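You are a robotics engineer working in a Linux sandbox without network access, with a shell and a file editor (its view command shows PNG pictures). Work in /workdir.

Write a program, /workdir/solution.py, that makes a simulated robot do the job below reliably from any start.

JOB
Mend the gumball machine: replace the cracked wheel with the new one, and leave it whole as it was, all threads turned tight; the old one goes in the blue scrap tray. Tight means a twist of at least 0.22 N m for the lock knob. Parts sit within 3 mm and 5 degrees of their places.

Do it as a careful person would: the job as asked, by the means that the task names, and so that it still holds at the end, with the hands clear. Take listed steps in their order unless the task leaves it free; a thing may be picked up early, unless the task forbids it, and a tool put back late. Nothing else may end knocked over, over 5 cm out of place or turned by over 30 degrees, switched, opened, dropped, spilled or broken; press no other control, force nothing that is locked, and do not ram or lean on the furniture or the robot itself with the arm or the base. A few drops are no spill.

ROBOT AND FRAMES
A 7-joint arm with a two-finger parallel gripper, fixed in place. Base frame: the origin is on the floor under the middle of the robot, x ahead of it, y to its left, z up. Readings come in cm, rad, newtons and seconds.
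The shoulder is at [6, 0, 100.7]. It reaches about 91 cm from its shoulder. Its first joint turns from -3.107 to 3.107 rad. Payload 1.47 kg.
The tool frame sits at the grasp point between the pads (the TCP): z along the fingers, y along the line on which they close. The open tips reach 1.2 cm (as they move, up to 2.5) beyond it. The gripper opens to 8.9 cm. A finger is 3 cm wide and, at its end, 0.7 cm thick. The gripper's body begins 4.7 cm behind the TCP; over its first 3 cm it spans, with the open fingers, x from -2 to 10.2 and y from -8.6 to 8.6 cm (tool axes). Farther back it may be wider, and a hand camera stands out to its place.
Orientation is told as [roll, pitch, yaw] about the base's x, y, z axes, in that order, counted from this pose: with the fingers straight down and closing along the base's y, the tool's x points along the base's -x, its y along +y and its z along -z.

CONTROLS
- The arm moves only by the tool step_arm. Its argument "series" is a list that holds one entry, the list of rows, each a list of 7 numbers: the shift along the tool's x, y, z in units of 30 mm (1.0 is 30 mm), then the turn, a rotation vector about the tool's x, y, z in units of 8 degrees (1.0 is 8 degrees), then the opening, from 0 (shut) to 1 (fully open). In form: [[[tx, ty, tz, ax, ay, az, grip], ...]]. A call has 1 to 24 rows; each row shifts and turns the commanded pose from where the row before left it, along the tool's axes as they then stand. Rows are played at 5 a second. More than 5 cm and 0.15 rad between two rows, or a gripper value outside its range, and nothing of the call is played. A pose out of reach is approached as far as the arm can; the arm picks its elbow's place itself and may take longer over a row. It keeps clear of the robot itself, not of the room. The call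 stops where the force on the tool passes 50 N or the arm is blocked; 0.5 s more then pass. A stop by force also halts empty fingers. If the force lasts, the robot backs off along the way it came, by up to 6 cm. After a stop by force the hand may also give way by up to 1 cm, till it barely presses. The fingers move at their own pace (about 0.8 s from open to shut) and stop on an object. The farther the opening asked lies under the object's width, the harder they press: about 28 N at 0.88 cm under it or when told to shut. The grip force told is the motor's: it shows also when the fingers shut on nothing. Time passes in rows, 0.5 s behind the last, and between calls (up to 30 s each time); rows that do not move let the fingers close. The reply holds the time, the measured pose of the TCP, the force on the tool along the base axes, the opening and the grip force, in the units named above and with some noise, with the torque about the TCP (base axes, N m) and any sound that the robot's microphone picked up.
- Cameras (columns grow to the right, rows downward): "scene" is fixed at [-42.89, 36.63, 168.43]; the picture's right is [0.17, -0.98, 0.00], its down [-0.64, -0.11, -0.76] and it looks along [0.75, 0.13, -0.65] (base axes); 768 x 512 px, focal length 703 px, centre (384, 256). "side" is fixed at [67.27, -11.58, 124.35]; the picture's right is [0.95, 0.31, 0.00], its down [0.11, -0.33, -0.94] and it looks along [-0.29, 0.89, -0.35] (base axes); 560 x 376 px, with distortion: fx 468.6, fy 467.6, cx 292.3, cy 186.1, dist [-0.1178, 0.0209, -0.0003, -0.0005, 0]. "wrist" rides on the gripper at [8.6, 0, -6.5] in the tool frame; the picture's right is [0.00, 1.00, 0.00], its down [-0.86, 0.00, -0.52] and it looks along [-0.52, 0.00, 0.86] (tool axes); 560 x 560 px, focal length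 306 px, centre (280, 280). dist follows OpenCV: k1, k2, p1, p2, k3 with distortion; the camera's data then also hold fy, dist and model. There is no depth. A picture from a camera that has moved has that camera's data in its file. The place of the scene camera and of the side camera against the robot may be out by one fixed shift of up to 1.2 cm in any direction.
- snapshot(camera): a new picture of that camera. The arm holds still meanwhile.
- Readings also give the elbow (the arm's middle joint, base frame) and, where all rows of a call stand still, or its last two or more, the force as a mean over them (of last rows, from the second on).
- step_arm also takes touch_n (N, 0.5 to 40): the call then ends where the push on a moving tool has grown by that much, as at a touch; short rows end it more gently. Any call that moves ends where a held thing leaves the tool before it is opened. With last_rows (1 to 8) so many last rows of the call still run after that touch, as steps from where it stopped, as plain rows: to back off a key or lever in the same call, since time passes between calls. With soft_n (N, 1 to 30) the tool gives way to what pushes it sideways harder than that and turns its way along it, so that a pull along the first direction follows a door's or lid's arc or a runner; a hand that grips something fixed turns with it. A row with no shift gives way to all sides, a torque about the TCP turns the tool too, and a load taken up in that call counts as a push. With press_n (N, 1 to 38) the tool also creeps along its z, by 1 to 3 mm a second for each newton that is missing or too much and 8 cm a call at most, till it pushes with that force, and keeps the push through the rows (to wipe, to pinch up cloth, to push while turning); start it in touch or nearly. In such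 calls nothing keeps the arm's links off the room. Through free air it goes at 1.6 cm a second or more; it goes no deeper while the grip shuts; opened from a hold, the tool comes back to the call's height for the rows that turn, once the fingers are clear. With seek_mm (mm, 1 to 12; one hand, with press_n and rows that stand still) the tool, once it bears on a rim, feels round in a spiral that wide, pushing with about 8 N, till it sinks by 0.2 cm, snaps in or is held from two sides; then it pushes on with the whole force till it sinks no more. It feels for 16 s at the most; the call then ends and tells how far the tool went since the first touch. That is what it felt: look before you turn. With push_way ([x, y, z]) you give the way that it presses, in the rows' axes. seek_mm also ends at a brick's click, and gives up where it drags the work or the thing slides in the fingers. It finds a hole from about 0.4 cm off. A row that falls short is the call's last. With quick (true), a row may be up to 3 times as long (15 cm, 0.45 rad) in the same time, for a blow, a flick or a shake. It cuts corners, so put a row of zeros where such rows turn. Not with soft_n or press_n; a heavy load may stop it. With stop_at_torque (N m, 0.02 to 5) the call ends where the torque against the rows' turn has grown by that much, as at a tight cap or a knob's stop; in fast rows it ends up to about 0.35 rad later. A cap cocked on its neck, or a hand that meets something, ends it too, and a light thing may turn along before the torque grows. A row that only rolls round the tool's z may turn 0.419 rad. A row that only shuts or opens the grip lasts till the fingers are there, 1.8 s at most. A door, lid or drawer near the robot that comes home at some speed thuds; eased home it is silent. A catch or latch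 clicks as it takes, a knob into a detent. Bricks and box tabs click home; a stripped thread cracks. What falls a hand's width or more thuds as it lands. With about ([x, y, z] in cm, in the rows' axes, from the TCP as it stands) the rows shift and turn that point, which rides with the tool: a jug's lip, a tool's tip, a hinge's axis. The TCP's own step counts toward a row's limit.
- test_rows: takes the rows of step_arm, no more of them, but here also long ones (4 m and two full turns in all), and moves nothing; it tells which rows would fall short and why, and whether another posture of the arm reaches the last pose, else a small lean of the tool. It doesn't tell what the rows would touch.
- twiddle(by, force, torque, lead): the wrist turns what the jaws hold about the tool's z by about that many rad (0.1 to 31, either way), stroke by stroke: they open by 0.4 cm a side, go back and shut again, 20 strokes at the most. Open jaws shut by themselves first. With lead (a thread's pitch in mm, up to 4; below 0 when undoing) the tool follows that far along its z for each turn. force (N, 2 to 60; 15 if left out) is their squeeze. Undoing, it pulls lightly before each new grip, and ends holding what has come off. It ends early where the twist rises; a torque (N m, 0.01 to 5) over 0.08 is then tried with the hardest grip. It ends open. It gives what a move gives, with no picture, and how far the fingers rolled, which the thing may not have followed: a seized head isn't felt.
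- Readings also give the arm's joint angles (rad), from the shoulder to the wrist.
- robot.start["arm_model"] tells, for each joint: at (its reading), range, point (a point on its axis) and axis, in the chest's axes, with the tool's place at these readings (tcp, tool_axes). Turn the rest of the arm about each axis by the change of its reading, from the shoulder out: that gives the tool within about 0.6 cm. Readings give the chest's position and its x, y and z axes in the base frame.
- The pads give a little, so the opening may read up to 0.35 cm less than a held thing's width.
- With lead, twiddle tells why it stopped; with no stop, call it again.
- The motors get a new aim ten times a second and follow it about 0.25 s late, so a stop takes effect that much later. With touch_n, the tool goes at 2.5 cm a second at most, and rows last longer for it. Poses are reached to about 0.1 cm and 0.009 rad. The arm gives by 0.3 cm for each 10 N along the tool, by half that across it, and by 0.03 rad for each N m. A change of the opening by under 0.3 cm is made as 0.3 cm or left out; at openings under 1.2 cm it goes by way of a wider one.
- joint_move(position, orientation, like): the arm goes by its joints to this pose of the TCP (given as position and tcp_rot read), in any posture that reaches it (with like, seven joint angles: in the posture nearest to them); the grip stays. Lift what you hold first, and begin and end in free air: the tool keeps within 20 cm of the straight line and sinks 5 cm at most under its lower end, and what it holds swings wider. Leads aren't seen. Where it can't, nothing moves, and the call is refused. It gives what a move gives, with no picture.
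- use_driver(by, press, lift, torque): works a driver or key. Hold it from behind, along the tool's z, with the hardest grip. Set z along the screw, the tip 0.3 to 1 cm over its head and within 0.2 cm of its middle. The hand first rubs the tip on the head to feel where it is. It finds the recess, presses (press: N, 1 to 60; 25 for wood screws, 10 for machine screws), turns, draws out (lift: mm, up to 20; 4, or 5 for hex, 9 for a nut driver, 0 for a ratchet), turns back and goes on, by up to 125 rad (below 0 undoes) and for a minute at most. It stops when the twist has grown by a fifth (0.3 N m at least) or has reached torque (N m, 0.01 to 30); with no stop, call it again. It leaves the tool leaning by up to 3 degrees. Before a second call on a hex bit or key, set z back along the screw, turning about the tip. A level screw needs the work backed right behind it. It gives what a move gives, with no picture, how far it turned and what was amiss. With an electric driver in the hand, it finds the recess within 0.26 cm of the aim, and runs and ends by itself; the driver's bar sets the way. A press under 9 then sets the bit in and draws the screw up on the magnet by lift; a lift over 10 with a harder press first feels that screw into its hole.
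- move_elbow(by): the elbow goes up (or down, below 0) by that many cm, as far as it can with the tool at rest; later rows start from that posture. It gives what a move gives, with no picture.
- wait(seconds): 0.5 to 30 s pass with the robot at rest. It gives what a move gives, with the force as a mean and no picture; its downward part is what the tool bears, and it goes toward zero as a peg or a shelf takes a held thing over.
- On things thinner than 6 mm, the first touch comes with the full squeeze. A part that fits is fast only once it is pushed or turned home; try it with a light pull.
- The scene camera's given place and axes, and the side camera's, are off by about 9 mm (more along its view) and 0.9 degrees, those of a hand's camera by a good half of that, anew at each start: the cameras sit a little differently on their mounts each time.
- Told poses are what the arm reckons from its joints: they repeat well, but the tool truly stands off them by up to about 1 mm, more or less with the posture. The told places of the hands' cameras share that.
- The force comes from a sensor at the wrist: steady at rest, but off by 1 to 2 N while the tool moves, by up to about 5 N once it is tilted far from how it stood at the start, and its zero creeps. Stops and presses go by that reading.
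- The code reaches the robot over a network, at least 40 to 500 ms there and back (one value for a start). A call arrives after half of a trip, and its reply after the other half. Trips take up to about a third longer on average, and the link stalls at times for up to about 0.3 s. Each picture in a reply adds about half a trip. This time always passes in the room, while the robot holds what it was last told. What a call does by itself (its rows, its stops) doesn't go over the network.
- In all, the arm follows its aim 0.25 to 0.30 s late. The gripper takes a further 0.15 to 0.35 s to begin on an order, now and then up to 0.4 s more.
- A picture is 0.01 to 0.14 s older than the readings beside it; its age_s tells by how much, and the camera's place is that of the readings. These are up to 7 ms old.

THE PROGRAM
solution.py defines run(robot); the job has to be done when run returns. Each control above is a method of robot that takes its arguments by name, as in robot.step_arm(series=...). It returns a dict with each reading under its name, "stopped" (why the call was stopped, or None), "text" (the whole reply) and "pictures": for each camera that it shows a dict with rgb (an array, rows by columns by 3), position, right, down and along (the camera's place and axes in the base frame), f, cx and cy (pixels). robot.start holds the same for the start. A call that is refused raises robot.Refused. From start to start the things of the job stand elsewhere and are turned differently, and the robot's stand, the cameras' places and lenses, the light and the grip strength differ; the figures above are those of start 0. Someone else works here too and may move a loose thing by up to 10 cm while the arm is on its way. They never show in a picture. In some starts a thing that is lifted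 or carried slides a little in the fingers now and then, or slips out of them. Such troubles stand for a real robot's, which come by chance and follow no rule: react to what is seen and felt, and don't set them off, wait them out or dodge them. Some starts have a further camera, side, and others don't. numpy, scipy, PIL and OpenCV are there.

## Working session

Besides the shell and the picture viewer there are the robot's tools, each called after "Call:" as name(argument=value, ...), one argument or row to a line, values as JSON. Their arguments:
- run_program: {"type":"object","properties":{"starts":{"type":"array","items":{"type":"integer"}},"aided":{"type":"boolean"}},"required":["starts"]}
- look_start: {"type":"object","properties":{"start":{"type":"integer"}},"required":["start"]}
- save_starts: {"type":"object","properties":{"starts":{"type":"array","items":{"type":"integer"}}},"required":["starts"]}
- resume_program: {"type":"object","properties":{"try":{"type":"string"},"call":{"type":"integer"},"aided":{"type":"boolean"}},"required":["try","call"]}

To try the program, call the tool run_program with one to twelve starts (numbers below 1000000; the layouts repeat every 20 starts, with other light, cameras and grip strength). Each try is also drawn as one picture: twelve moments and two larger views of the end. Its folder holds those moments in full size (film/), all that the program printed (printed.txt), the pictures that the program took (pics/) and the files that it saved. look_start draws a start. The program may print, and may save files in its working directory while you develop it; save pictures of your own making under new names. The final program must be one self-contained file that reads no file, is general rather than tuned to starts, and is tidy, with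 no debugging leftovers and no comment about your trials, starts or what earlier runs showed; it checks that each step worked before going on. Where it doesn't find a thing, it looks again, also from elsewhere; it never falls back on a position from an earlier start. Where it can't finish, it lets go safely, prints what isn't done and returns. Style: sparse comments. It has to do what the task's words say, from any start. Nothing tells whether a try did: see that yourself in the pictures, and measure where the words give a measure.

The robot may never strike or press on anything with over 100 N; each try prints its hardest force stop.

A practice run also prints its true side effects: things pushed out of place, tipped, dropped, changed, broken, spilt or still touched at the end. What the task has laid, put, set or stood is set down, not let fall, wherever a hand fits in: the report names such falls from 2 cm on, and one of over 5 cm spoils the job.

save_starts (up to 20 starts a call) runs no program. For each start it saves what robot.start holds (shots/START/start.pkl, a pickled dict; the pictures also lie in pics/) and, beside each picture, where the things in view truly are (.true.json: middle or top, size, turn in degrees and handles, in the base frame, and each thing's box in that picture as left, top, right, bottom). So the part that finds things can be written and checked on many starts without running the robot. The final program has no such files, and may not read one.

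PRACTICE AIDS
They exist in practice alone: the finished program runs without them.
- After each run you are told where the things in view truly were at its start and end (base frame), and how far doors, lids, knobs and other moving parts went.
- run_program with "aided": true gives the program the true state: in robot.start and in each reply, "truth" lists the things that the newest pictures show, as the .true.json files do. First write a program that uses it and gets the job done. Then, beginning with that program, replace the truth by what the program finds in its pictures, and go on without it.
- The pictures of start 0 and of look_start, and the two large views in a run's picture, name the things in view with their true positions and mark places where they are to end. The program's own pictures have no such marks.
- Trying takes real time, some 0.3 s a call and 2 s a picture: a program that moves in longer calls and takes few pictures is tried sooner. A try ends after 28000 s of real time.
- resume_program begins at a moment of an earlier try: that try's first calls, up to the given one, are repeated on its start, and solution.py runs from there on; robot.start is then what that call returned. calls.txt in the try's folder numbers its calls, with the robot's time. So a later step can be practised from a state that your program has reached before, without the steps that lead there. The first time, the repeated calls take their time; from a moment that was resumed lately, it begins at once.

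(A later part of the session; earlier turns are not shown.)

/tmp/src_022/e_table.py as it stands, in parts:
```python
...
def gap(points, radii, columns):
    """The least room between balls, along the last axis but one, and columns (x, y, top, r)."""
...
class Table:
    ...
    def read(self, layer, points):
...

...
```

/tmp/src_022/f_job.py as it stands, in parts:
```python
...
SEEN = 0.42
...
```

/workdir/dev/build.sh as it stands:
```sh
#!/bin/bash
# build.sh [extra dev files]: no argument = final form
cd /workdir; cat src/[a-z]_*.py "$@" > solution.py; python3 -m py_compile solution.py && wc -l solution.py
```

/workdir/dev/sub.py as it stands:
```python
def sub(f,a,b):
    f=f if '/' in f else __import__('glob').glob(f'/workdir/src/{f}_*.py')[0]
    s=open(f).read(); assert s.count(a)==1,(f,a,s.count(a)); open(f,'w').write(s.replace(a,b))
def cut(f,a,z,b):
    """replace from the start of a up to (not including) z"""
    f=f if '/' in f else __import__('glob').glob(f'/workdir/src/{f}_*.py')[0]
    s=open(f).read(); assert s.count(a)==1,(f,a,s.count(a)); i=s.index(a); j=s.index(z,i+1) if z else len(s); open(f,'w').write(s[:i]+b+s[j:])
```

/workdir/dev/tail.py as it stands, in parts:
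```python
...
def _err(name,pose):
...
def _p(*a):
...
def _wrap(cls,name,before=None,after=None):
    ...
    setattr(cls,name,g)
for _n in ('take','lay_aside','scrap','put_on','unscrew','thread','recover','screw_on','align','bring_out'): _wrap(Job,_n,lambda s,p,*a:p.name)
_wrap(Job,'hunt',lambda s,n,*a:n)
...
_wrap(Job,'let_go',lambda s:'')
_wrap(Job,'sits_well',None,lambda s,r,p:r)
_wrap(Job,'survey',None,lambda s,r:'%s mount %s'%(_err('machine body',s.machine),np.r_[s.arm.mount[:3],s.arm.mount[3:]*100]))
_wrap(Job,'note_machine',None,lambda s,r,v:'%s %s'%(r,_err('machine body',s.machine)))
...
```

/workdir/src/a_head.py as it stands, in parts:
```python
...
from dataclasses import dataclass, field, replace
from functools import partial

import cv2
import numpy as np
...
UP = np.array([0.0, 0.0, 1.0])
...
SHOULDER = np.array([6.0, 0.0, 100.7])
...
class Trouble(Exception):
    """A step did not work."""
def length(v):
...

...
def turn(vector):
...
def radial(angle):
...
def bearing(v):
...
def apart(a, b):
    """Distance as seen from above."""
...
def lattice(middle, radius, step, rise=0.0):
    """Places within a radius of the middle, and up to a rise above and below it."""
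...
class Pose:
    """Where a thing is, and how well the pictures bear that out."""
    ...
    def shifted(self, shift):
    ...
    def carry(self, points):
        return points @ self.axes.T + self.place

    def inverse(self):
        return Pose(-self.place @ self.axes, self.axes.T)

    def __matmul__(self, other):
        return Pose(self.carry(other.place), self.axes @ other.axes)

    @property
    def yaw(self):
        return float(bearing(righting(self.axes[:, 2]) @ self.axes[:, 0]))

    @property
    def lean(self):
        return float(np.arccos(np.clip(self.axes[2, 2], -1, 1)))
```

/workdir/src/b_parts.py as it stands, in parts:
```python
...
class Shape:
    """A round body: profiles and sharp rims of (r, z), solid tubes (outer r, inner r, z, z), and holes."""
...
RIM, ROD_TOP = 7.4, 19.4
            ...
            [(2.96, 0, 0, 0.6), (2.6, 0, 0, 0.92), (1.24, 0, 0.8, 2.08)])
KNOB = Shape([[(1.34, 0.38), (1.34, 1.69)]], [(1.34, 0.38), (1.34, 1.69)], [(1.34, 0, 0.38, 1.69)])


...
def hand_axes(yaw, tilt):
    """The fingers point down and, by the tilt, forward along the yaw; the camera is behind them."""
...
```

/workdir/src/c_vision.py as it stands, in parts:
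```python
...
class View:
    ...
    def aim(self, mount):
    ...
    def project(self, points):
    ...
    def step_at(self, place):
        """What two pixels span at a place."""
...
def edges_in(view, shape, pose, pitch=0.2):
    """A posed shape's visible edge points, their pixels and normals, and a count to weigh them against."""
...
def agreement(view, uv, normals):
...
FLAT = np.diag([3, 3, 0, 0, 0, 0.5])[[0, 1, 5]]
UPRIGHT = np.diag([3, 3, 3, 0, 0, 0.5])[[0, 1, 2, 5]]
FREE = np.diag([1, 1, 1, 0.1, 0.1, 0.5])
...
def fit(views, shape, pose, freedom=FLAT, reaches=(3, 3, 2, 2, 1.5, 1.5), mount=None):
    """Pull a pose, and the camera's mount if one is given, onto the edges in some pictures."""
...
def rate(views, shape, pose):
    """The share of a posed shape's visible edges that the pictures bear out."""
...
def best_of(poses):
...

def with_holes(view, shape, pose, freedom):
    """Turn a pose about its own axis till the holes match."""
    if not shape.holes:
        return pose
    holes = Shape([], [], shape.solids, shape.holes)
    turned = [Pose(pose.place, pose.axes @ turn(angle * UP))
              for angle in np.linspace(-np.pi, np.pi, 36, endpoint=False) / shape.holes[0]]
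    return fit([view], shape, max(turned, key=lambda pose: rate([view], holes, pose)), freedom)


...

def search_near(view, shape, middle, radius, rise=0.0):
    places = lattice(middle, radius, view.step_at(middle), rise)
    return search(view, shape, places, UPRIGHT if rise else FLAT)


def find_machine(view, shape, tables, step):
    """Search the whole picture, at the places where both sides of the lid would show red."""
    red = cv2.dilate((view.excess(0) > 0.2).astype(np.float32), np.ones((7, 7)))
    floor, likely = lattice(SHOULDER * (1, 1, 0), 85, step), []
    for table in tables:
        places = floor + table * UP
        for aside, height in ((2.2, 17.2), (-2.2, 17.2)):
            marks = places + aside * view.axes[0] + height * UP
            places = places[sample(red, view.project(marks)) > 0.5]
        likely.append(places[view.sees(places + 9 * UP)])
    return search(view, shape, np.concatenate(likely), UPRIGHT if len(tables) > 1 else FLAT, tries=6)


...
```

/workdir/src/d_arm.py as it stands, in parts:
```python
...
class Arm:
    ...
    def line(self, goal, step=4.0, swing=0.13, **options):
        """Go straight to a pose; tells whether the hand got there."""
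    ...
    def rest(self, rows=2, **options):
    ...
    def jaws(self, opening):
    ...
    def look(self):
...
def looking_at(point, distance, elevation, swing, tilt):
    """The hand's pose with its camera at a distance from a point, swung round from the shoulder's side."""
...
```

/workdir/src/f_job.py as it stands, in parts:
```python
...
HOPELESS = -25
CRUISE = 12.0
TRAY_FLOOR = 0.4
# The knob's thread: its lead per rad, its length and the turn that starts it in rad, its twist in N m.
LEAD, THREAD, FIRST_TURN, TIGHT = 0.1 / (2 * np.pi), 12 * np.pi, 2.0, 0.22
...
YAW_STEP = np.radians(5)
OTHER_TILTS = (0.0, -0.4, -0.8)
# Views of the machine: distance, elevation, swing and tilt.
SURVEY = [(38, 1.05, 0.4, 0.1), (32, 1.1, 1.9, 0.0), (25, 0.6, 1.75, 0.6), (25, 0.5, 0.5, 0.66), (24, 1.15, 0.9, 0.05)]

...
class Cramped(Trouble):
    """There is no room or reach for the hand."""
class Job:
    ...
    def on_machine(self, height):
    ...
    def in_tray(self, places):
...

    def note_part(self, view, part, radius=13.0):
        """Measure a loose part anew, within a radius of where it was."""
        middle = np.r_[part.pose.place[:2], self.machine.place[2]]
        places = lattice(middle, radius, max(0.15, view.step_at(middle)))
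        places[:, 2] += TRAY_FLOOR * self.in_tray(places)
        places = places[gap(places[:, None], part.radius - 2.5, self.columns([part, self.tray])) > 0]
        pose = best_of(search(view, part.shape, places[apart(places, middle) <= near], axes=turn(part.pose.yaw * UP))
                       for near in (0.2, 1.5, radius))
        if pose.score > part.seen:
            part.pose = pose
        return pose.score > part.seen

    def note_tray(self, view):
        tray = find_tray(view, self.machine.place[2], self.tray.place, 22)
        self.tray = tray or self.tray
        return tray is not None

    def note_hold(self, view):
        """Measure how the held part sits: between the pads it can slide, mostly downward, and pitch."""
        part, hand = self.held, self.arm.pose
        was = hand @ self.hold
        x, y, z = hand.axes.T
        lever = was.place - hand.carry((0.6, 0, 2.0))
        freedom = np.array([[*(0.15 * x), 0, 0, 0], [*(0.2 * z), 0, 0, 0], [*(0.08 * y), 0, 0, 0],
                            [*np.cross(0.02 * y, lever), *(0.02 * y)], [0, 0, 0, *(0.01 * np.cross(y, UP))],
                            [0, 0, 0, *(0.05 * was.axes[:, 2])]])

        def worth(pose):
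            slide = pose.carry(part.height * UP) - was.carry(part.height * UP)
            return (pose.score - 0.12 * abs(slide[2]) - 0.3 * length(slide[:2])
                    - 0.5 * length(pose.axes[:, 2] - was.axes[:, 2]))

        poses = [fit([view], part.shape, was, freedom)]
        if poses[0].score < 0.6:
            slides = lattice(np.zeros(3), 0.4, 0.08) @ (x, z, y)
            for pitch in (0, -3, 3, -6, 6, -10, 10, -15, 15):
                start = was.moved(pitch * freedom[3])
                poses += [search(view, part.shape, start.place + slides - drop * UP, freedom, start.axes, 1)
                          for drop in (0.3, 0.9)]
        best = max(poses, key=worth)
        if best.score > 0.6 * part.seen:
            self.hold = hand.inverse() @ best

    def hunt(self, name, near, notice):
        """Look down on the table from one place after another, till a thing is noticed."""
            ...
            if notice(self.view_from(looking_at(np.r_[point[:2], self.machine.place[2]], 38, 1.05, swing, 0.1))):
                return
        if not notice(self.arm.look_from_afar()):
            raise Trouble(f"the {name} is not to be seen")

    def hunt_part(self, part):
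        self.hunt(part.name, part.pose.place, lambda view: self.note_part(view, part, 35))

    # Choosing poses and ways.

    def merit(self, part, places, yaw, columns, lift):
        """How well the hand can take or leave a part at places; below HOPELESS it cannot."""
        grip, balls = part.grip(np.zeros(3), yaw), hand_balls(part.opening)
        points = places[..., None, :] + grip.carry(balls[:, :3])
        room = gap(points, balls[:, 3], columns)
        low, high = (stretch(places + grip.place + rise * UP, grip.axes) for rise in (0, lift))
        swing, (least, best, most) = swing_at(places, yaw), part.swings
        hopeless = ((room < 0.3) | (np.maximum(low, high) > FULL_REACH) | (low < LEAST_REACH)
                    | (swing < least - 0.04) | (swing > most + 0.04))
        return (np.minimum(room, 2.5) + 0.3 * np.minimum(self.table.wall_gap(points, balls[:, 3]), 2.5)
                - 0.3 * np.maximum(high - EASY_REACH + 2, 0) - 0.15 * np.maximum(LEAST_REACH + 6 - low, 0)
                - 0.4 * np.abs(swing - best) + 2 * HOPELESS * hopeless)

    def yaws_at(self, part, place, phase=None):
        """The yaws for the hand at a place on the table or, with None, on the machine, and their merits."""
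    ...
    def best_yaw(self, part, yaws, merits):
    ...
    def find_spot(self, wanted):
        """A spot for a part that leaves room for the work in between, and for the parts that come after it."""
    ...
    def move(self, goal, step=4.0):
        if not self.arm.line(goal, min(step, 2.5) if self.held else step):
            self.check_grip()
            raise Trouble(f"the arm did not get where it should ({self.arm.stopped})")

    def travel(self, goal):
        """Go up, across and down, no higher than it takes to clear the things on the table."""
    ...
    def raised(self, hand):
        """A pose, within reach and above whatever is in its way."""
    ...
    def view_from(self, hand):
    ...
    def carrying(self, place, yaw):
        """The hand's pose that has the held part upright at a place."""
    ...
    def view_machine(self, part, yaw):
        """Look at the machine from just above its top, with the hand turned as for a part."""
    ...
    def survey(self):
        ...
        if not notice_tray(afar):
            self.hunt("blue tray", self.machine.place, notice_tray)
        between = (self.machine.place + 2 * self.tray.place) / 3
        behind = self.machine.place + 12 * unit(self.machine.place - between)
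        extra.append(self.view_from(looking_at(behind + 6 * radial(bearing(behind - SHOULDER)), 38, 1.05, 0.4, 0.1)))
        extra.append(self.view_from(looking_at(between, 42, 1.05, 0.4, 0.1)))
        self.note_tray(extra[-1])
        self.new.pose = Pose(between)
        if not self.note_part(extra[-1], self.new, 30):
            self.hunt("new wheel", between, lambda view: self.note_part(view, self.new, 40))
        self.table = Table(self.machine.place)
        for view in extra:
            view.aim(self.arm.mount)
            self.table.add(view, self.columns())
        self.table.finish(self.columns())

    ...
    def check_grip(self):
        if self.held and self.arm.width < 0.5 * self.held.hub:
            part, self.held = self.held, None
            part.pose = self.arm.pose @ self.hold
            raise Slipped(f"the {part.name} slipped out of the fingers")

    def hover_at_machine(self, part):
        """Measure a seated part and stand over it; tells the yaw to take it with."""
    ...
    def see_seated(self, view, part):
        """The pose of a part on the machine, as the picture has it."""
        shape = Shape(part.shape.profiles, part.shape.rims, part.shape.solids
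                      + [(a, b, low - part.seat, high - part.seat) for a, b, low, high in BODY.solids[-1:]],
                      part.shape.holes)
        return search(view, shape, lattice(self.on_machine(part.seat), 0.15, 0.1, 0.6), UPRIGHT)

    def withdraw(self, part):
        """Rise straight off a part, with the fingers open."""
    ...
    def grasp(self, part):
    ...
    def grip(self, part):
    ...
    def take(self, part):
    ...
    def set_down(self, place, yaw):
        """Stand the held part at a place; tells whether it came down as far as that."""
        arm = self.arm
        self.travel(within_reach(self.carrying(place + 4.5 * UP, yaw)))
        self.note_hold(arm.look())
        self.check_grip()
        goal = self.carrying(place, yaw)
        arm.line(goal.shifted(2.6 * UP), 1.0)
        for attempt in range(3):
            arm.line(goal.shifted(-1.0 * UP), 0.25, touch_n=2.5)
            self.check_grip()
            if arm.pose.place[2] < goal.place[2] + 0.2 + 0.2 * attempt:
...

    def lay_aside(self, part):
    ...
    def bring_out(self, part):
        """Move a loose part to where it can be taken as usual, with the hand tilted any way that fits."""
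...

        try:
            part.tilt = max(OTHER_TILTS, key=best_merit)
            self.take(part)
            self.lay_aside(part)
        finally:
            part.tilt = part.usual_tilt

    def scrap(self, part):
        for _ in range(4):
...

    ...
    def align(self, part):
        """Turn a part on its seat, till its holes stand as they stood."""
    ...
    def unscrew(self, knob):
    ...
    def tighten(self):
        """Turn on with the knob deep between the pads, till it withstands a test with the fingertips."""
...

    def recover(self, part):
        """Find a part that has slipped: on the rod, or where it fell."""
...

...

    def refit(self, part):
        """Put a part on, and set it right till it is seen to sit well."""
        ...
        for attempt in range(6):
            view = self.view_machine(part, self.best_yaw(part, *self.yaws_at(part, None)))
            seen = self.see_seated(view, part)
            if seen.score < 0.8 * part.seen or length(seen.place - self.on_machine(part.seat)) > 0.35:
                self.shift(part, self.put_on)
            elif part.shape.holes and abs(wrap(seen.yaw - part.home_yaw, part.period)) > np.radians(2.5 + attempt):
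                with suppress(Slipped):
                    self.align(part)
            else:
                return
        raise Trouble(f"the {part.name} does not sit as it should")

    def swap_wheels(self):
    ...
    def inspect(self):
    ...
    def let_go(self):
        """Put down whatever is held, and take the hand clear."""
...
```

View /tmp/a.png

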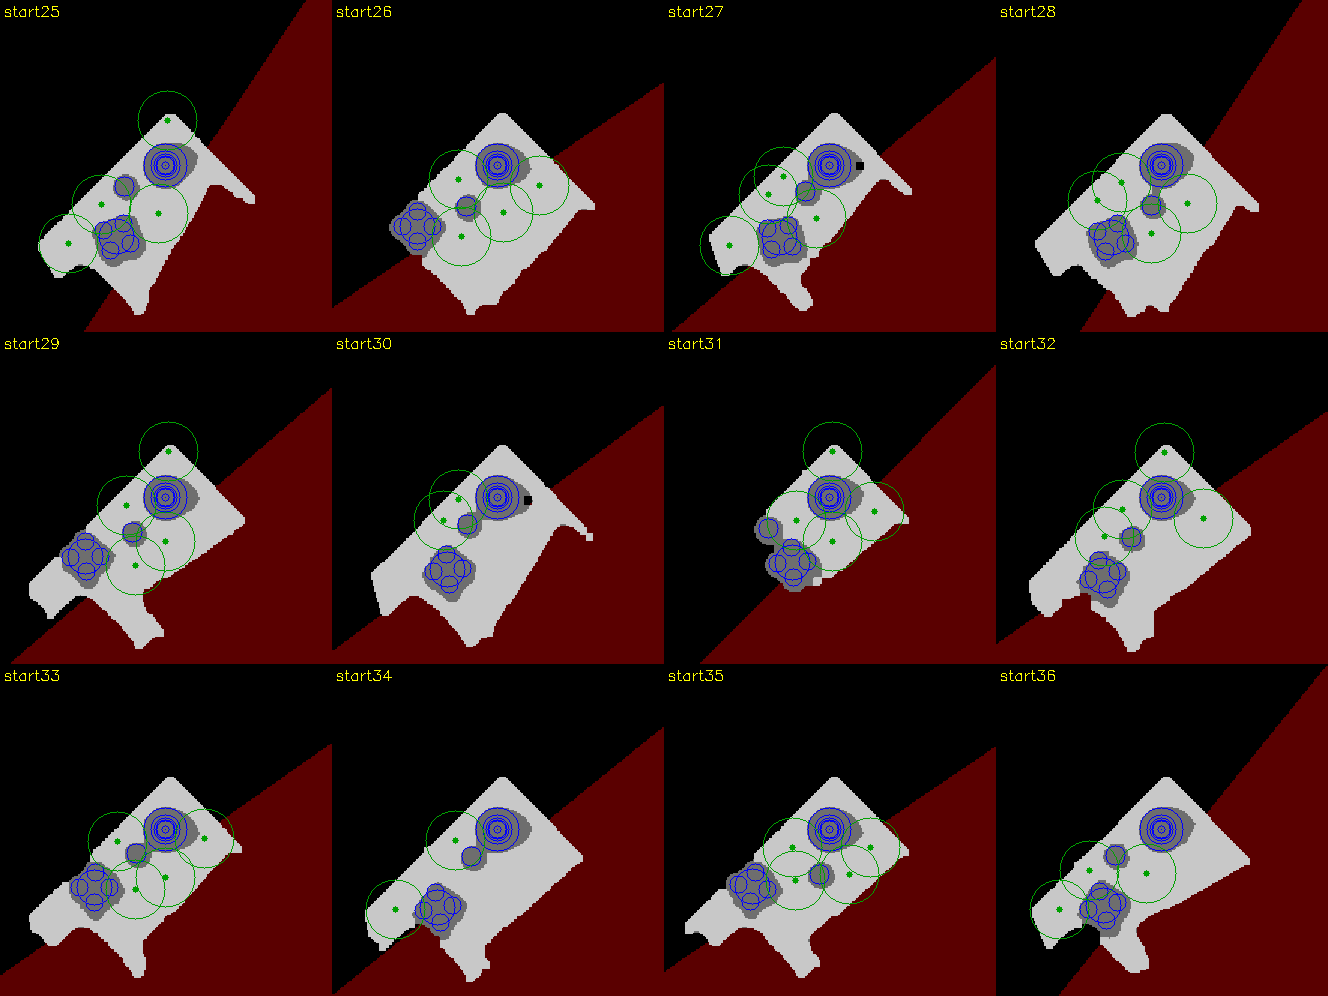

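```bash
cd /workdir && cp -r src /tmp/src_036 && cat > /tmp/e.py <<'E'
import sys; sys.path.insert(0,'dev')
from sub import *
sub('b','''KNOB = Shape([[(1.34, 0.38), (1.34, 1.69)]], [(1.34, 0.38), (1.34, 1.69)], [(1.34, 0, 0.38, 1.69)])
''','''KNOB = Shape([[(1.34, 0.38), (1.34, 1.69)], [(0.8, 0), (0.8, 0.38)]],
             [(1.34, 0.38), (1.34, 1.69), (0.8, 0), (0.3, 0)],
             [(1.34, 0, 0.38, 1.69), (0.8, 0, 0, 0.4)])
# The knob on its head and on its side, with its middle over the origin.
KNOB_FALLEN = [Pose(2.0 * UP, turn([0, np.pi, 0]))] + [
    Pose(1.25 * UP - radial(angle), turn(angle * UP) @ turn([0, 1.5, 0])) for angle in np.radians(range(0, 360, 20))]
''')
sub('b','''    @property
    def period(self):''','''    @property
    def fallen(self):
        return self.pose.lean > 0.45

    @property
    def period(self):''')
# search over several views
cut('c','def with_holes(','def search_near(','''def with_holes(views, shape, pose, freedom):
    """Turn a pose about its own axis till the holes match."""
    if not shape.holes:
        return pose
    holes = Shape([], [], shape.solids, shape.holes)
    turned = [Pose(pose.place, pose.axes @ turn(angle * UP))
              for angle in np.linspace(-np.pi, np.pi, 36, endpoint=False) / shape.holes[0]]
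    return fit(views, shape, max(turned, key=lambda pose: rate(views, holes, pose)), freedom)


def search(views, shape, places, freedom=FLAT, axes=None, tries=4):
    """The pose that fits a shape best, starting from the likeliest of many places."""
    axes = np.eye(3) if axes is None else axes
    if not len(places):
        return Pose(np.zeros(3))
    plain, scores = shape.plain(), np.zeros(len(places))
    tiles = np.floor((places - places.min(0)) / 5) @ (1, 1e3, 1e6)
    for view, tile in product(views, np.unique(tiles)):
        group = np.flatnonzero(tiles == tile)
        points, _, normals, count = edges_in(view, plain, Pose(places[group].mean(0), axes), 0.4)
        if len(points) >= 8:
            uv = view.project(places[group, None] + points @ axes.T)
            scores[group] += agreement(view, uv, normals).sum(1) / (count + 5)
    poses = []
    for _ in range(tries):
        place = places[scores.argmax()]
        scores[length(places - place) < 2.5 * views[0].step_at(place)] = -1
        poses.append(fit(views, plain, Pose(place, axes), freedom))
    return with_holes(views, shape, best_of(poses), freedom)


''')
sub('c','return search(view, shape, places, UPRIGHT if rise','return search([view], shape, places, UPRIGHT if rise')
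sub('c','return search(view, shape, np.concatenate','return search([view], shape, np.concatenate')
sub('a','from functools import partial\n','from functools import partial\nfrom itertools import product\n')
sub('f','poses += [search(view, part.shape, start','poses += [search([view], part.shape, start')
sub('f','return search(view, shape, lattice(self.on_machine','return search([view], shape, lattice(self.on_machine')
cut('f','    def note_part(','    def note_tray(','''    def find_part(self, view, part, middle, radius, ruled_out=()):
        """The likeliest pose of a part that stands within a radius of a place."""
        middle = np.r_[middle[:2], self.machine.place[2]]
        places = lattice(middle, radius, max(0.15, view.step_at(middle)))
        if self.table:
            places = places[(self.table.read(self.table.margins, places) > 0) | (apart(places, middle) < NEARBY)]
        for *other, size in [*self.columns([part, self.tray]), *ruled_out]:
            places = places[apart(places, other) > size + part.radius - 2.5]
        places[:, 2] += TRAY_FLOOR * self.in_tray(places)
        return best_of(search([view], part.shape, places[apart(places, middle) <= near], axes=turn(part.pose.yaw * UP))
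                       for near in (0.2, 1.5, radius))

    def note_part(self, view, part):
        """Measure a loose part anew; tells whether it was there."""
        pose = self.find_part(view, part, part.pose.place, NEARBY)
        if pose.score > part.seen:
            part.pose = pose
        return pose.score > part.seen

    def study(self, part):
        """Measure a loose part from several sides, however it lies; tells whether it was there."""
        guess = part.pose
        views = [self.view_from(looking_at(guess.carry(part.height / 2 * UP), 10 + 2.5 * part.radius, 0.95, swing, 0.1))
                 for swing in (0.4, 1.2, 2.0)]
        places = lattice(guess.place, 1.5, views[0].step_at(guess.place))
        poses = [search(views, part.shape, places, axes=guess.axes)]
        if part is self.knob:
            poses += [search(views, KNOB, places + rest.place, FREE / 3, rest.axes, 2) for rest in KNOB_FALLEN]
        part.pose = best_of(poses)
        return part.pose.score > 0.9 * part.seen

''')
cut('f','    def hunt_part(','    # Choosing poses','''    def hunt_part(self, part):
        """Search for a loose part; a likely place counts once a closer look bears it out."""
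        lost, ruled_out = part.pose, []

        def notice(view):
            for radius in (NEARBY, 40):
                guess = self.find_part(view, part, lost.place, radius, ruled_out)
                if guess.score > 0.7 * part.seen:
                    part.pose = guess
                    if self.study(part):
                        return True
                    part.pose = lost
                    ruled_out.append((*guess.place, 4 - part.radius))
            return False

        self.hunt(part.name, lost.place, notice)

''')
sub('f','''        if not self.note_part(extra[-1], self.new, 30):
            self.hunt("new wheel", between, lambda view: self.note_part(view, self.new, 40))
''','''        guess = self.find_part(extra[-1], self.new, between, 30)
        if guess.score > SEEN:
            self.new.pose = guess
        else:
            self.hunt_part(self.new)
''')
sub('f','TRAY_FLOOR = 0.4\n','NEARBY = 13.0\nTRAY_FLOOR = 0.4\n')
sub('f','OTHER_TILTS = (0.0, -0.4, -0.8)\n','''OTHER_TILTS = (0.0, -0.4, -0.8)
LEAST_TILT, MOST_TILT = -1.15, 0.6
''')
sub('f','self.arm.width < 0.5 * self.held.hub:','self.arm.width < self.held.hub - 0.6:')
sub('f','''if self.held else step):
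            self.check_grip()''','''if self.held else step):
            self.arm.rest()
            self.check_grip()''')
sub('f','''        self.note_hold(arm.look())
        self.check_grip()
        goal = self.carrying(place, yaw)''','''        if not self.held.fallen:
            self.note_hold(arm.look())
        self.check_grip()
        goal = self.carrying(place, yaw)''')
sub('f','''    def scrap(self, part):''','''    def tumble(self, part):
        """Turn a fallen part toward upright: take it with the hand tilted one way, and leave it tilted the other."""
        foot = part.pose.carry(part.height / 2 * UP) * (1, 1, 0) + self.machine.place[2] * UP
        foot[2] += TRAY_FLOOR * self.in_tray(foot)
        columns, choices = self.columns([part, self.tray] if self.in_tray(foot) else [part]), []
        for part.tilt, way in ((0.5, -1), (0.3, -1), (0.0, -1), (-0.7, 1), (-0.9, 1)):
            after = np.clip(part.tilt + way * min(part.pose.lean, np.pi / 2), LEAST_TILT, MOST_TILT)
            for yaw in np.arange(0, 6.2, 0.3) if part.pose.lean > 2.6 else [bearing(way * part.pose.axes[:, 2])]:
                place = foot + 0.9 * way * radial(yaw)
                merit = self.merit(part, place, yaw, columns, 3.0) + 3 * abs(after - part.tilt)
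                choices.append((merit, part.grip(place, yaw), after))
        merit, grip, part.tilt = max(choices, key=lambda choice: choice[0])
        if merit < HOPELESS:
            raise Cramped(f"there is no room for the hand at the fallen {part.name}")
        self.arm.opening = part.opening
        self.travel(self.raised(grip.shifted(4.5 * UP)))
        if self.arm.line(grip, 0.5, touch_n=5) and self.grasp(part):
            self.hold = part.grip(np.zeros(3), 0.0).inverse()
            self.move(self.arm.aim.shifted(3 * UP), 1.0)
            self.lay_aside(part)
        else:
            self.withdraw(part)
        self.hunt_part(part)

    def scrap(self, part):''')
sub('f','''        try:
            part.tilt = max(OTHER_TILTS, key=best_merit)
            self.take(part)
            self.lay_aside(part)
        finally:
            part.tilt = part.usual_tilt
''','''        part.tilt = max(OTHER_TILTS, key=best_merit)
        self.take(part)
        self.lay_aside(part)
''')
cut('f','    def recover(','    def refit(','''    def see_on_machine(self, part):
        """The pose of a part that sits in its place on the machine, or None."""
        view = self.view_machine(part, self.best_yaw(part, *self.yaws_at(part, None)))
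        seen = self.see_seated(view, part)
        return seen if seen.score > 0.8 * part.seen and length(seen.place - self.on_machine(part.seat)) < 0.35 else None

    def recover(self, part):
        """Find a part that has slipped: on the rod, or where it fell."""
        off_rod, rise = apart(part.pose.place, self.machine.place), part.pose.place[2] - self.on_machine(ROD_TOP)[2]
        part.seated = off_rod < 1.5 and rise < -0.3
        self.arm.jaws(part.opening)
        self.withdraw(part)
        part.tilt = part.usual_tilt
        if not part.seated and off_rod < 6:
            part.seated = self.see_on_machine(part) is not None
        if not part.seated:
            self.hunt_part(part)

    def fetch(self, part):
        """Get a part into the hand, upright and held as usual."""
        for _ in range(6):
            part.tilt = part.usual_tilt
            if part.seated:
                return self.unscrew(part) if part is self.knob else self.take(part)
            if part.fallen:
                self.tumble(part)
                continue
            try:
                return self.take(part)
            except Cramped:
                self.bring_out(part)
        raise Trouble(f"the {part.name} could not be picked up")

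    def shift(self, part, leave):
        """Fetch a part and leave it somewhere, with a few more tries if that goes wrong."""
        for tries_left in reversed(range(5)):
            try:
                self.fetch(part)
                return leave(part)
            except Trouble as trouble:
                if tries_left < (1 if isinstance(trouble, Slipped) else 3):
                    raise
                print(f"Once more, as {trouble}.")
                self.recover(part) if isinstance(trouble, Slipped) else self.let_go()

''')
sub('f','''            view = self.view_machine(part, self.best_yaw(part, *self.yaws_at(part, None)))
            seen = self.see_seated(view, part)
            if seen.score < 0.8 * part.seen or length(seen.place - self.on_machine(part.seat)) > 0.35:
                self.shift''','''            seen = self.see_on_machine(part)
            if seen is None:
                self.shift''')
E
python3 /tmp/e.py && grep -n "hover_at_table" -A16 src/f_job.py | sed -n 1,20p
```

```text
374:    def hover_at_table(self, part):
375-        """Measure a loose part and stand over it; tells the yaw to take it with, or None if it has moved."""
376-        yaws, merits = self.yaws_at(part, part.pose.place)
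377-        if part is not self.old and part.tilt == part.usual_tilt:
378-            ends, end_merits = self.yaws_at(part, None)
379-            merits += (end_merits - self.askew(part, part.pose.yaw + ends - yaws[:, None])).max(1)
380-        yaw, was = self.best_yaw(part, yaws, merits), part.pose.place
381-        view = self.view_from(part.grip(was + max(CRUISE - part.hold + 3, 4) * UP - 6 * part.tilt * radial(yaw), yaw))
382-        if not self.note_part(view, part):
383-            self.hunt_part(part)
384-        elif apart(was, part.pose.place) < 1.5:
385-            self.travel(within_reach(part.grip(part.pose.place + 4.5 * UP, yaw)))
386-            if self.note_part(self.arm.look(), part) and apart(was, part.pose.place) < 1.5:
387-                return yaw
388-        return None
389-
390-    def reach_for(self, part):
--
395:            yaw = self.hover_at_machine(part) if part.seated else self.hover_at_table(part)
396-            if yaw is None:
```

```bash
cd /workdir && cat > /tmp/e.py <<'E'
import sys; sys.path.insert(0,'dev')
from sub import *
sub('f','''        for _ in range(6):
            yaw = self.hover_at_machine(part)''','''        for _ in range(6):
            if not part.seated and part.fallen:
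                raise Trouble(f"the {part.name} has fallen over")
            yaw = self.hover_at_machine(part)''')
cut('f','    def see_on_machine(','    def recover(','''    def see_on_machine(self, part, slack=0.35):
        """The pose of a part that sits in its place on the machine, or None."""
        view = self.view_machine(part, self.best_yaw(part, *self.yaws_at(part, None)))
        seen = self.see_seated(view, part)
        return seen if seen.score > 0.8 * part.seen and length(seen.place - self.on_machine(part.seat)) < slack else None

''')
sub('f','self.see_on_machine(part) is not None','self.see_on_machine(part, 0.9) is not None')
sub('f','''                with suppress(Slipped):
                    self.align(part)
''','''                try:
                    self.align(part)
                except Slipped:
                    self.recover(part)
''')
sub('dev/tail.py',"'align','bring_out')","'align','bring_out','tumble')")
sub('dev/tail.py',"_wrap(Job,'sits_well',None,lambda s,r,p:r)\n","_wrap(Job,'study',lambda s,p:_err(p.name,p.pose),lambda s,r,p:'%s %s %s mid %s'%(r,p.name,_err(p.name,p.pose),p.pose.carry(p.height/2*UP)))\n")
E
python3 /tmp/e.py; cat > dev/t2.py <<'E'

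def run(robot):
    job=Job(robot); arm=job.arm; knob=job.knob
    job.survey()
    rng=np.random.default_rng(int(abs(job.machine.place[0])*1e4)%10000)
    try:
      for k in range(5):
        job.fetch(knob)
        spots=job.table.spots(7.0); spots=spots[gap(spots[:,None],1.4,job.columns())>5]
        spots=spots[apart(spots,SHOULDER)<66]
        spot=spots[rng.integers(len(spots))] if len(spots) else job.find_spot(knob)
        yaw=bearing(spot-SHOULDER)-rng.uniform(0.5,4.5)
        tilt=[0,-1.1,-0.6,-1.1,-1.1][k]; h=[5,2,4,2,2][k]
        if tilt: yaw=bearing(spot-SHOULDER)-rng.uniform(1.6,4.6)
        job.travel(job.raised(Pose(spot+(h+2.7)*UP,hand_axes(yaw,tilt))))
        _p('DROP',k,tilt,h)
        knob.pose=arm.pose@job.hold; job.held=None
        job.recover(knob)
        if k==3 and knob.fallen and knob.pose.lean<2:
            mid=knob.pose.carry(UP); knob.pose=Pose(mid)@Pose(np.zeros(3),turn(np.pi*UP))@Pose(-mid)@knob.pose; _p('FLIP')
      job.shift(knob,job.screw_on); job.tighten(); job.inspect(); print('ok')
    except Trouble as t:
        print('trouble',t); job.let_go()
E
dev/build.sh dev/tail.py dev/t2.py
```

```text
1607 solution.py
```

Call:
run_program(
  starts=[0,1,3,8,11,12,15,17],
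  aided=true,
)

```text
start 0: the program ran to its end; ended at 311 s after 229 calls; force stops 0; side effects: none; picture: runs/038_start0/film.png
truly, at the start (base frame, cm): new wheel middle [38.5, 60.1, 75.0], turned -144.0 degrees; baffle plate middle [49.5, 50.2, 81.5], turned -45.0 degrees; clear globe middle [49.5, 50.2, 85.9], turned -45.0 degrees; globe lid middle [49.5, 50.2, 91.3], turned -45.0 degrees; lock knob middle [49.5, 50.2, 93.4], turned -45.0 degrees; cracked wheel middle [49.5, 50.2, 79.6], turned -45.0 degrees; blue scrap tray top [28.8, 71.4, 74.4], turned -28.0 degrees; drawer lock key middle [44.9, 0.8, 82.8], turned to 0.0 degrees (shut 0.0, open 90.0); minus key middle [66.3, -4.3, 92.7], slid to -0.0 (shut 0.0, open 0.3); coin middle [53.7, -1.7, 82.1], turned 81.0 degrees; void key middle [65.1, -5.5, 92.7], slid to -0.0 (shut 0.0, open 0.3); coin middle [48.2, -3.6, 82.1], turned -58.0 degrees; number 0 key middle [62.5, -8.2, 92.7], slid to -0.0 (shut 0.0, open 0.3); escape key middle [67.6, -5.6, 93.1], slid to -0.0 (shut 0.0, open 0.3); coin middle [49.3, -4.3, 82.3], turned -117.0 degrees; refund key middle [66.4, -6.8, 93.1], slid to -0.0 (shut 0.0, open 0.3)
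truly, at the end (base frame, cm): new wheel middle [39.1, 60.4, 75.0], turned -146.0 degrees; baffle plate middle [49.5, 50.2, 81.5], turned -45.0 degrees; clear globe middle [49.5, 50.2, 85.9], turned -45.0 degrees; globe lid middle [49.5, 50.2, 91.3], turned -45.0 degrees; lock knob middle [34.8, 60.1, 75.4], turned 65.0 degrees; cracked wheel middle [49.5, 50.2, 79.6], turned -45.0 degrees; blue scrap tray top [28.8, 71.4, 74.4], turned -28.0 degrees; gumball machine leaflet middle [65.9, 80.6, 87.3], turned -32.0 degrees; machine body middle [49.1, 49.8, 83.7], turned -45.0 degrees
truly, parts that move: drawer lock key turns from 0 (shut) to 90 (open) degrees: 0 at the start, 0 to 0 on the way, 0 at the end; minus key slides from 0 (shut) to 3 (open) mm: -0 at the start, -0 to -0 on the way, -0 at the end; void key slides from 0 (shut) to 3 (open) mm: -0 at the start, -0 to -0 on the way, -0 at the end; number 0 key slides from 0 (shut) to 3 (open) mm: -0 at the start, -0 to -0 on the way, -0 at the end; escape key slides from 0 (shut) to 3 (open) mm: -0 at the start, -0 to -0 on the way, -0 at the end; refund key slides from 0 (shut) to 3 (open) mm: -0 at the start, -0 to -0 on the way, -0 at the end
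trouble the arm did not get where it should (None)

start 1: the program ran to its end; ended at 678 s after 441 calls; force stops 0; side effects: none; picture: runs/038_start1/film.png
truly, at the start (base frame, cm): new wheel middle [46.5, 51.1, 75.0], turned 172.0 degrees; baffle plate middle [53.0, 39.6, 81.5], turned -45.0 degrees; clear globe middle [53.0, 39.6, 85.9], turned -45.0 degrees; globe lid middle [53.0, 39.6, 91.3], turned -45.0 degrees; lock knob middle [53.0, 39.6, 93.4], turned -45.0 degrees; cracked wheel middle [53.0, 39.6, 79.6], turned -45.0 degrees; blue scrap tray top [29.9, 62.1, 74.4], turned -33.0 degrees; machine body middle [52.6, 39.2, 83.7], turned -45.0 degrees
truly, at the end (base frame, cm): new wheel middle [46.5, 51.1, 75.0], turned 172.0 degrees; baffle plate middle [53.0, 39.6, 81.5], turned -45.0 degrees; clear globe middle [53.0, 39.6, 85.9], turned -45.0 degrees; globe lid middle [53.0, 39.6, 91.3], turned -45.0 degrees; lock knob middle [53.0, 39.6, 93.4], turned -158.0 degrees; cracked wheel middle [53.0, 39.6, 79.6], turned -45.0 degrees; blue scrap tray top [29.9, 62.1, 74.4], turned -33.0 degrees; machine body middle [52.6, 39.2, 83.7], turned -45.0 degrees
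ok

start 3: the program ran to its end; ended at 176 s after 110 calls; force stops 0; side effects: none; picture: runs/038_start3/film.png
truly, at the start (base frame, cm): new wheel middle [26.0, 42.6, 75.0], turned 10.0 degrees; baffle plate middle [42.4, 36.1, 81.5], turned -45.0 degrees; clear globe middle [42.4, 36.1, 85.9], turned -45.0 degrees; globe lid middle [42.4, 36.1, 91.3], turned -45.0 degrees; lock knob middle [42.4, 36.1, 93.4], turned -45.0 degrees; cracked wheel middle [42.4, 36.1, 79.6], turned -45.0 degrees; blue scrap tray top [29.3, 59.3, 74.4], turned -39.0 degrees; machine body middle [42.0, 35.7, 83.7], turned -45.0 degrees; blue scrap tray middle [29.3, 59.3, 75.1], turned -39.0 degrees
truly, at the end (base frame, cm): new wheel middle [26.0, 42.6, 75.0], turned 10.0 degrees; baffle plate middle [42.3, 36.0, 81.5], turned -44.0 degrees; clear globe middle [42.4, 36.0, 85.9], turned -44.0 degrees; globe lid middle [42.4, 36.0, 91.3], turned -44.0 degrees; lock knob middle [56.1, 39.8, 75.3], turned -180.0 degrees; cracked wheel middle [42.3, 36.0, 79.6], turned -44.0 degrees; blue scrap tray top [29.3, 59.3, 74.4], turned -39.0 degrees; machine body middle [42.0, 35.6, 83.7], turned -44.0 degrees; gumball machine leaflet middle [59.1, 69.9, 87.3], turned -39.0 degrees; blue scrap tray middle [29.3, 59.3, 75.1], turned -39.0 degrees
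truly, parts that move: drawer lock key turns from 0 (shut) to 90 (open) degrees: 0 at the start, 0 to 0 on the way, 0 at the end
trouble the lock knob slipped out of the fingers

start 8: the program ran to its end; ended at 320 s after 203 calls; force stops 0; side effects: none; picture: runs/038_start8/film.png
truly, at the start (base frame, cm): new wheel middle [46.4, 42.3, 75.0], turned -47.0 degrees; baffle plate middle [49.5, 29.0, 81.5], turned -45.0 degrees; clear globe middle [49.5, 29.0, 85.9], turned -45.0 degrees; globe lid middle [49.5, 29.0, 91.3], turned -45.0 degrees; lock knob middle [49.5, 29.0, 93.4], turned -45.0 degrees; cracked wheel middle [49.5, 29.0, 79.6], turned -45.0 degrees; blue scrap tray top [33.1, 53.0, 74.4], turned -22.0 degrees; drawer lock key middle [44.9, -20.4, 82.8], turned to 0.0 degrees (shut 0.0, open 90.0)
truly, at the end (base frame, cm): new wheel middle [46.4, 42.3, 75.0], turned -47.0 degrees; baffle plate middle [49.5, 29.0, 81.5], turned -45.0 degrees; clear globe middle [49.5, 29.0, 85.9], turned -45.0 degrees; globe lid middle [49.5, 29.0, 91.3], turned -45.0 degrees; lock knob middle [22.7, 61.5, 75.0], turned 87.0 degrees; cracked wheel middle [49.5, 29.0, 79.6], turned -45.0 degrees; blue scrap tray top [33.1, 53.0, 74.4], turned -22.0 degrees; blue scrap tray middle [33.1, 53.0, 75.1], turned -22.0 degrees; folded orange t-shirt middle [25.0, 78.1, 77.1], turned -35.0 degrees; folded orange t-shirt middle [23.9, 77.7, 75.0], turned -39.0 degrees; folding card middle [44.1, 92.9, 88.1], turned -45.0 degrees; machine body middle [49.1, 28.6, 83.7], turned -45.0 degrees
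truly, parts that move: drawer lock key turns from 0 (shut) to 90 (open) degrees: 0 at the start, 0 to 0 on the way, 0 at the end
trouble the fingers did not get round the lock knob

start 11: the program ran to its end; ended at 373 s after 263 calls; force stops 0; side effects: gm knob on the floor; picture: runs/038_start11/film.png
truly, at the start (base frame, cm): new wheel middle [18.7, 43.1, 75.0], turned -180.0 degrees; baffle plate middle [38.9, 32.5, 81.5], turned -45.0 degrees; clear globe middle [38.9, 32.5, 85.9], turned -45.0 degrees; globe lid middle [38.9, 32.5, 91.3], turned -45.0 degrees; lock knob middle [38.9, 32.5, 93.4], turned -45.0 degrees; cracked wheel middle [38.9, 32.5, 79.6], turned -45.0 degrees; blue scrap tray top [26.7, 54.4, 74.4], turned -48.0 degrees; minus key middle [55.7, -22.0, 92.7], slid to -0.0 (shut 0.0, open 0.3); void key middle [54.5, -23.2, 92.7], slid to -0.0 (shut 0.0, open 0.3); escape key middle [57.0, -23.3, 93.1], slid to -0.0 (shut 0.0, open 0.3); refund key middle [55.8, -24.5, 93.1], slid to -0.0 (shut 0.0, open 0.3)
truly, at the end (base frame, cm): new wheel middle [18.7, 43.1, 75.0], turned -180.0 degrees; baffle plate middle [38.9, 32.5, 81.5], turned -45.0 degrees; clear globe middle [38.9, 32.5, 85.9], turned -45.0 degrees; globe lid middle [38.9, 32.5, 91.3], turned -45.0 degrees; lock knob middle [111.2, 38.0, 1.0], turned -98.0 degrees; cracked wheel middle [38.9, 32.5, 79.6], turned -45.0 degrees; blue scrap tray top [26.7, 54.4, 74.4], turned -48.0 degrees; gumball machine leaflet middle [54.1, 64.8, 87.3], turned -35.0 degrees; machine body middle [38.5, 32.1, 83.7], turned -45.0 degrees; blue scrap tray middle [26.7, 54.4, 75.1], turned -48.0 degrees
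truly, parts that move: minus key slides from 0 (shut) to 3 (open) mm: -0 at the start, -0 to -0 on the way, -0 at the end; void key slides from 0 (shut) to 3 (open) mm: -0 at the start, -0 to -0 on the way, -0 at the end; escape key slides from 0 (shut) to 3 (open) mm: -0 at the start, -0 to -0 on the way, -0 at the end; refund key slides from 0 (shut) to 3 (open) mm: -0 at the start, -0 to -0 on the way, -0 at the end; drawer lock key turns from 0 (shut) to 90 (open) degrees: 0 at the start, 0 to 0 on the way, 0 at the end
trouble the arm did not get where it should (None)

start 12: the program ran to its end; ended at 314 s after 215 calls; force stops 0; side effects: none; picture: runs/038_start12/film.png
truly, at the start (base frame, cm): new wheel middle [28.9, 60.1, 75.0], turned -49.0 degrees; baffle plate middle [38.9, 46.7, 81.5], turned -45.0 degrees; clear globe middle [38.9, 46.7, 85.9], turned -45.0 degrees; globe lid middle [38.9, 46.7, 91.3], turned -45.0 degrees; lock knob middle [38.9, 46.7, 93.4], turned -45.0 degrees; cracked wheel middle [38.9, 46.7, 79.6], turned -45.0 degrees; blue scrap tray top [19.5, 72.6, 74.4], turned -61.0 degrees; machine body middle [38.5, 46.3, 83.7], turned -45.0 degrees
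truly, at the end (base frame, cm): new wheel middle [28.9, 60.1, 75.0], turned -49.0 degrees; baffle plate middle [38.9, 46.7, 81.5], turned -45.0 degrees; clear globe middle [38.9, 46.7, 85.9], turned -45.0 degrees; globe lid middle [38.9, 46.7, 91.3], turned -45.0 degrees; lock knob middle [43.4, 37.3, 75.3], turned -156.0 degrees; cracked wheel middle [38.9, 46.7, 79.6], turned -45.0 degrees; blue scrap tray top [19.5, 72.6, 74.4], turned -61.0 degrees; machine body middle [38.5, 46.3, 83.7], turned -45.0 degrees; drawer lock key middle [34.3, -2.8, 82.8], turned to 0.0 degrees (shut 0.0, open 90.0); coin middle [43.1, -5.2, 82.1], turned 81.0 degrees
truly, parts that move: drawer lock key turns from 0 (shut) to 90 (open) degrees: 0 at the start, 0 to 0 on the way, 0 at the end; minus key slides from 0 (shut) to 3 (open) mm: -0 at the start, -0 to -0 on the way, -0 at the end; void key slides from 0 (shut) to 3 (open) mm: -0 at the start, -0 to -0 on the way, -0 at the end; escape key slides from 0 (shut) to 3 (open) mm: -0 at the start, -0 to -0 on the way, -0 at the end
trouble there is no room for the hand at the fallen lock knob

start 15: the program ran to its end; ended at 249 s after 158 calls; force stops 0; side effects: none; picture: runs/038_start15/film.png
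truly, at the start (base frame, cm): new wheel middle [32.2, 58.3, 75.0], turned -32.0 degrees; baffle plate middle [35.3, 43.1, 81.5], turned -45.0 degrees; clear globe middle [35.3, 43.1, 85.9], turned -45.0 degrees; globe lid middle [35.3, 43.1, 91.3], turned -45.0 degrees; lock knob middle [35.3, 43.1, 93.4], turned -45.0 degrees; cracked wheel middle [35.3, 43.1, 79.6], turned -45.0 degrees; blue scrap tray top [10.0, 62.4, 74.4], turned -36.0 degrees; drawer lock key middle [30.8, -6.3, 82.8], turned to 0.0 degrees (shut 0.0, open 90.0); minus key middle [52.2, -11.4, 92.7], slid to -0.0 (shut 0.0, open 0.3); void key middle [51.0, -12.6, 92.7], slid to -0.0 (shut 0.0, open 0.3); number 0 key middle [48.3, -15.2, 92.7], slid to -0.0 (shut 0.0, open 0.3); double zero key middle [46.5, -17.1, 92.7], slid to -0.0 (shut 0.0, open 0.3); escape key middle [53.5, -12.7, 93.1], slid to -0.0 (shut 0.0, open 0.3); coin middle [39.6, -8.8, 82.1], turned 81.0 degrees; coin middle [34.0, -10.6, 82.1], turned -58.0 degrees; refund key middle [52.3, -13.9, 93.1], slid to -0.0 (shut 0.0, open 0.3)
truly, at the end (base frame, cm): new wheel middle [32.2, 58.3, 75.0], turned -32.0 degrees; baffle plate middle [35.3, 43.1, 81.5], turned -45.0 degrees; clear globe middle [35.3, 43.1, 85.9], turned -45.0 degrees; globe lid middle [35.3, 43.1, 91.3], turned -45.0 degrees; lock knob middle [21.0, 56.9, 75.0], turned -171.0 degrees; cracked wheel middle [35.3, 43.1, 79.6], turned -45.0 degrees; blue scrap tray top [10.0, 62.4, 74.4], turned -36.0 degrees; blue scrap tray middle [10.0, 62.4, 75.1], turned -36.0 degrees; machine body middle [35.0, 42.8, 83.7], turned -45.0 degrees; gumball machine leaflet middle [51.4, 73.5, 87.3], turned -42.0 degrees; folded orange t-shirt middle [9.6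, 90.8, 77.1], turned -44.0 degrees; folded orange t-shirt middle [8.7, 90.4, 75.0], turned -46.0 degrees; peg middle [-7.8, 81.3, 74.6], turned 50.0 degrees
truly, parts that move: drawer lock key turns from 0 (shut) to 90 (open) degrees: 0 at the start, 0 to 0 on the way, 0 at the end; minus key slides from 0 (shut) to 3 (open) mm: -0 at the start, -0 to -0 on the way, -0 at the end; void key slides from 0 (shut) to 3 (open) mm: -0 at the start, -0 to -0 on the way, -0 at the end; number 0 key slides from 0 (shut) to 3 (open) mm: -0 at the start, -0 to -0 on the way, -0 at the end; double zero key slides from 0 (shut) to 3 (open) mm: -0 at the start, -0 to -0 on the way, -0 at the end; escape key slides from 0 (shut) to 3 (open) mm: -0 at the start, -0 to -0 on the way, -0 at the end; refund key slides from 0 (shut) to 3 (open) mm: -0 at the start, -0 to -0 on the way, -0 at the end
trouble the lock knob slipped out of the fingers

start 17: the program ran to its end; ended at 399 s after 268 calls; force stops 0; side effects: none; picture: runs/038_start17/film.png
truly, at the start (base frame, cm): new wheel middle [32.1, 48.9, 75.0], turned 43.0 degrees; baffle plate middle [38.9, 39.6, 81.5], turned -45.0 degrees; clear globe middle [38.9, 39.6, 85.9], turned -45.0 degrees; globe lid middle [38.9, 39.6, 91.3], turned -45.0 degrees; lock knob middle [38.9, 39.6, 93.4], turned -45.0 degrees; cracked wheel middle [38.9, 39.6, 79.6], turned -45.0 degrees; blue scrap tray top [13.2, 58.2, 74.4], turned -49.0 degrees; blue scrap tray middle [13.2, 58.2, 75.1], turned -49.0 degrees
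truly, at the end (base frame, cm): new wheel middle [32.1, 48.9, 75.0], turned 43.0 degrees; baffle plate middle [38.9, 39.6, 81.5], turned -45.0 degrees; clear globe middle [38.9, 39.6, 85.9], turned -45.0 degrees; globe lid middle [38.9, 39.6, 91.3], turned -45.0 degrees; lock knob middle [52.2, 55.4, 75.3], turned 76.0 degrees; cracked wheel middle [38.9, 39.6, 79.6], turned -45.0 degrees; blue scrap tray top [13.2, 58.2, 74.4], turned -49.0 degrees; gumball machine leaflet middle [56.3, 73.2, 87.3], turned -29.0 degrees; machine body middle [38.5, 39.2, 83.7], turned -45.0 degrees
trouble there is no room for the hand at the fallen lock knob
```

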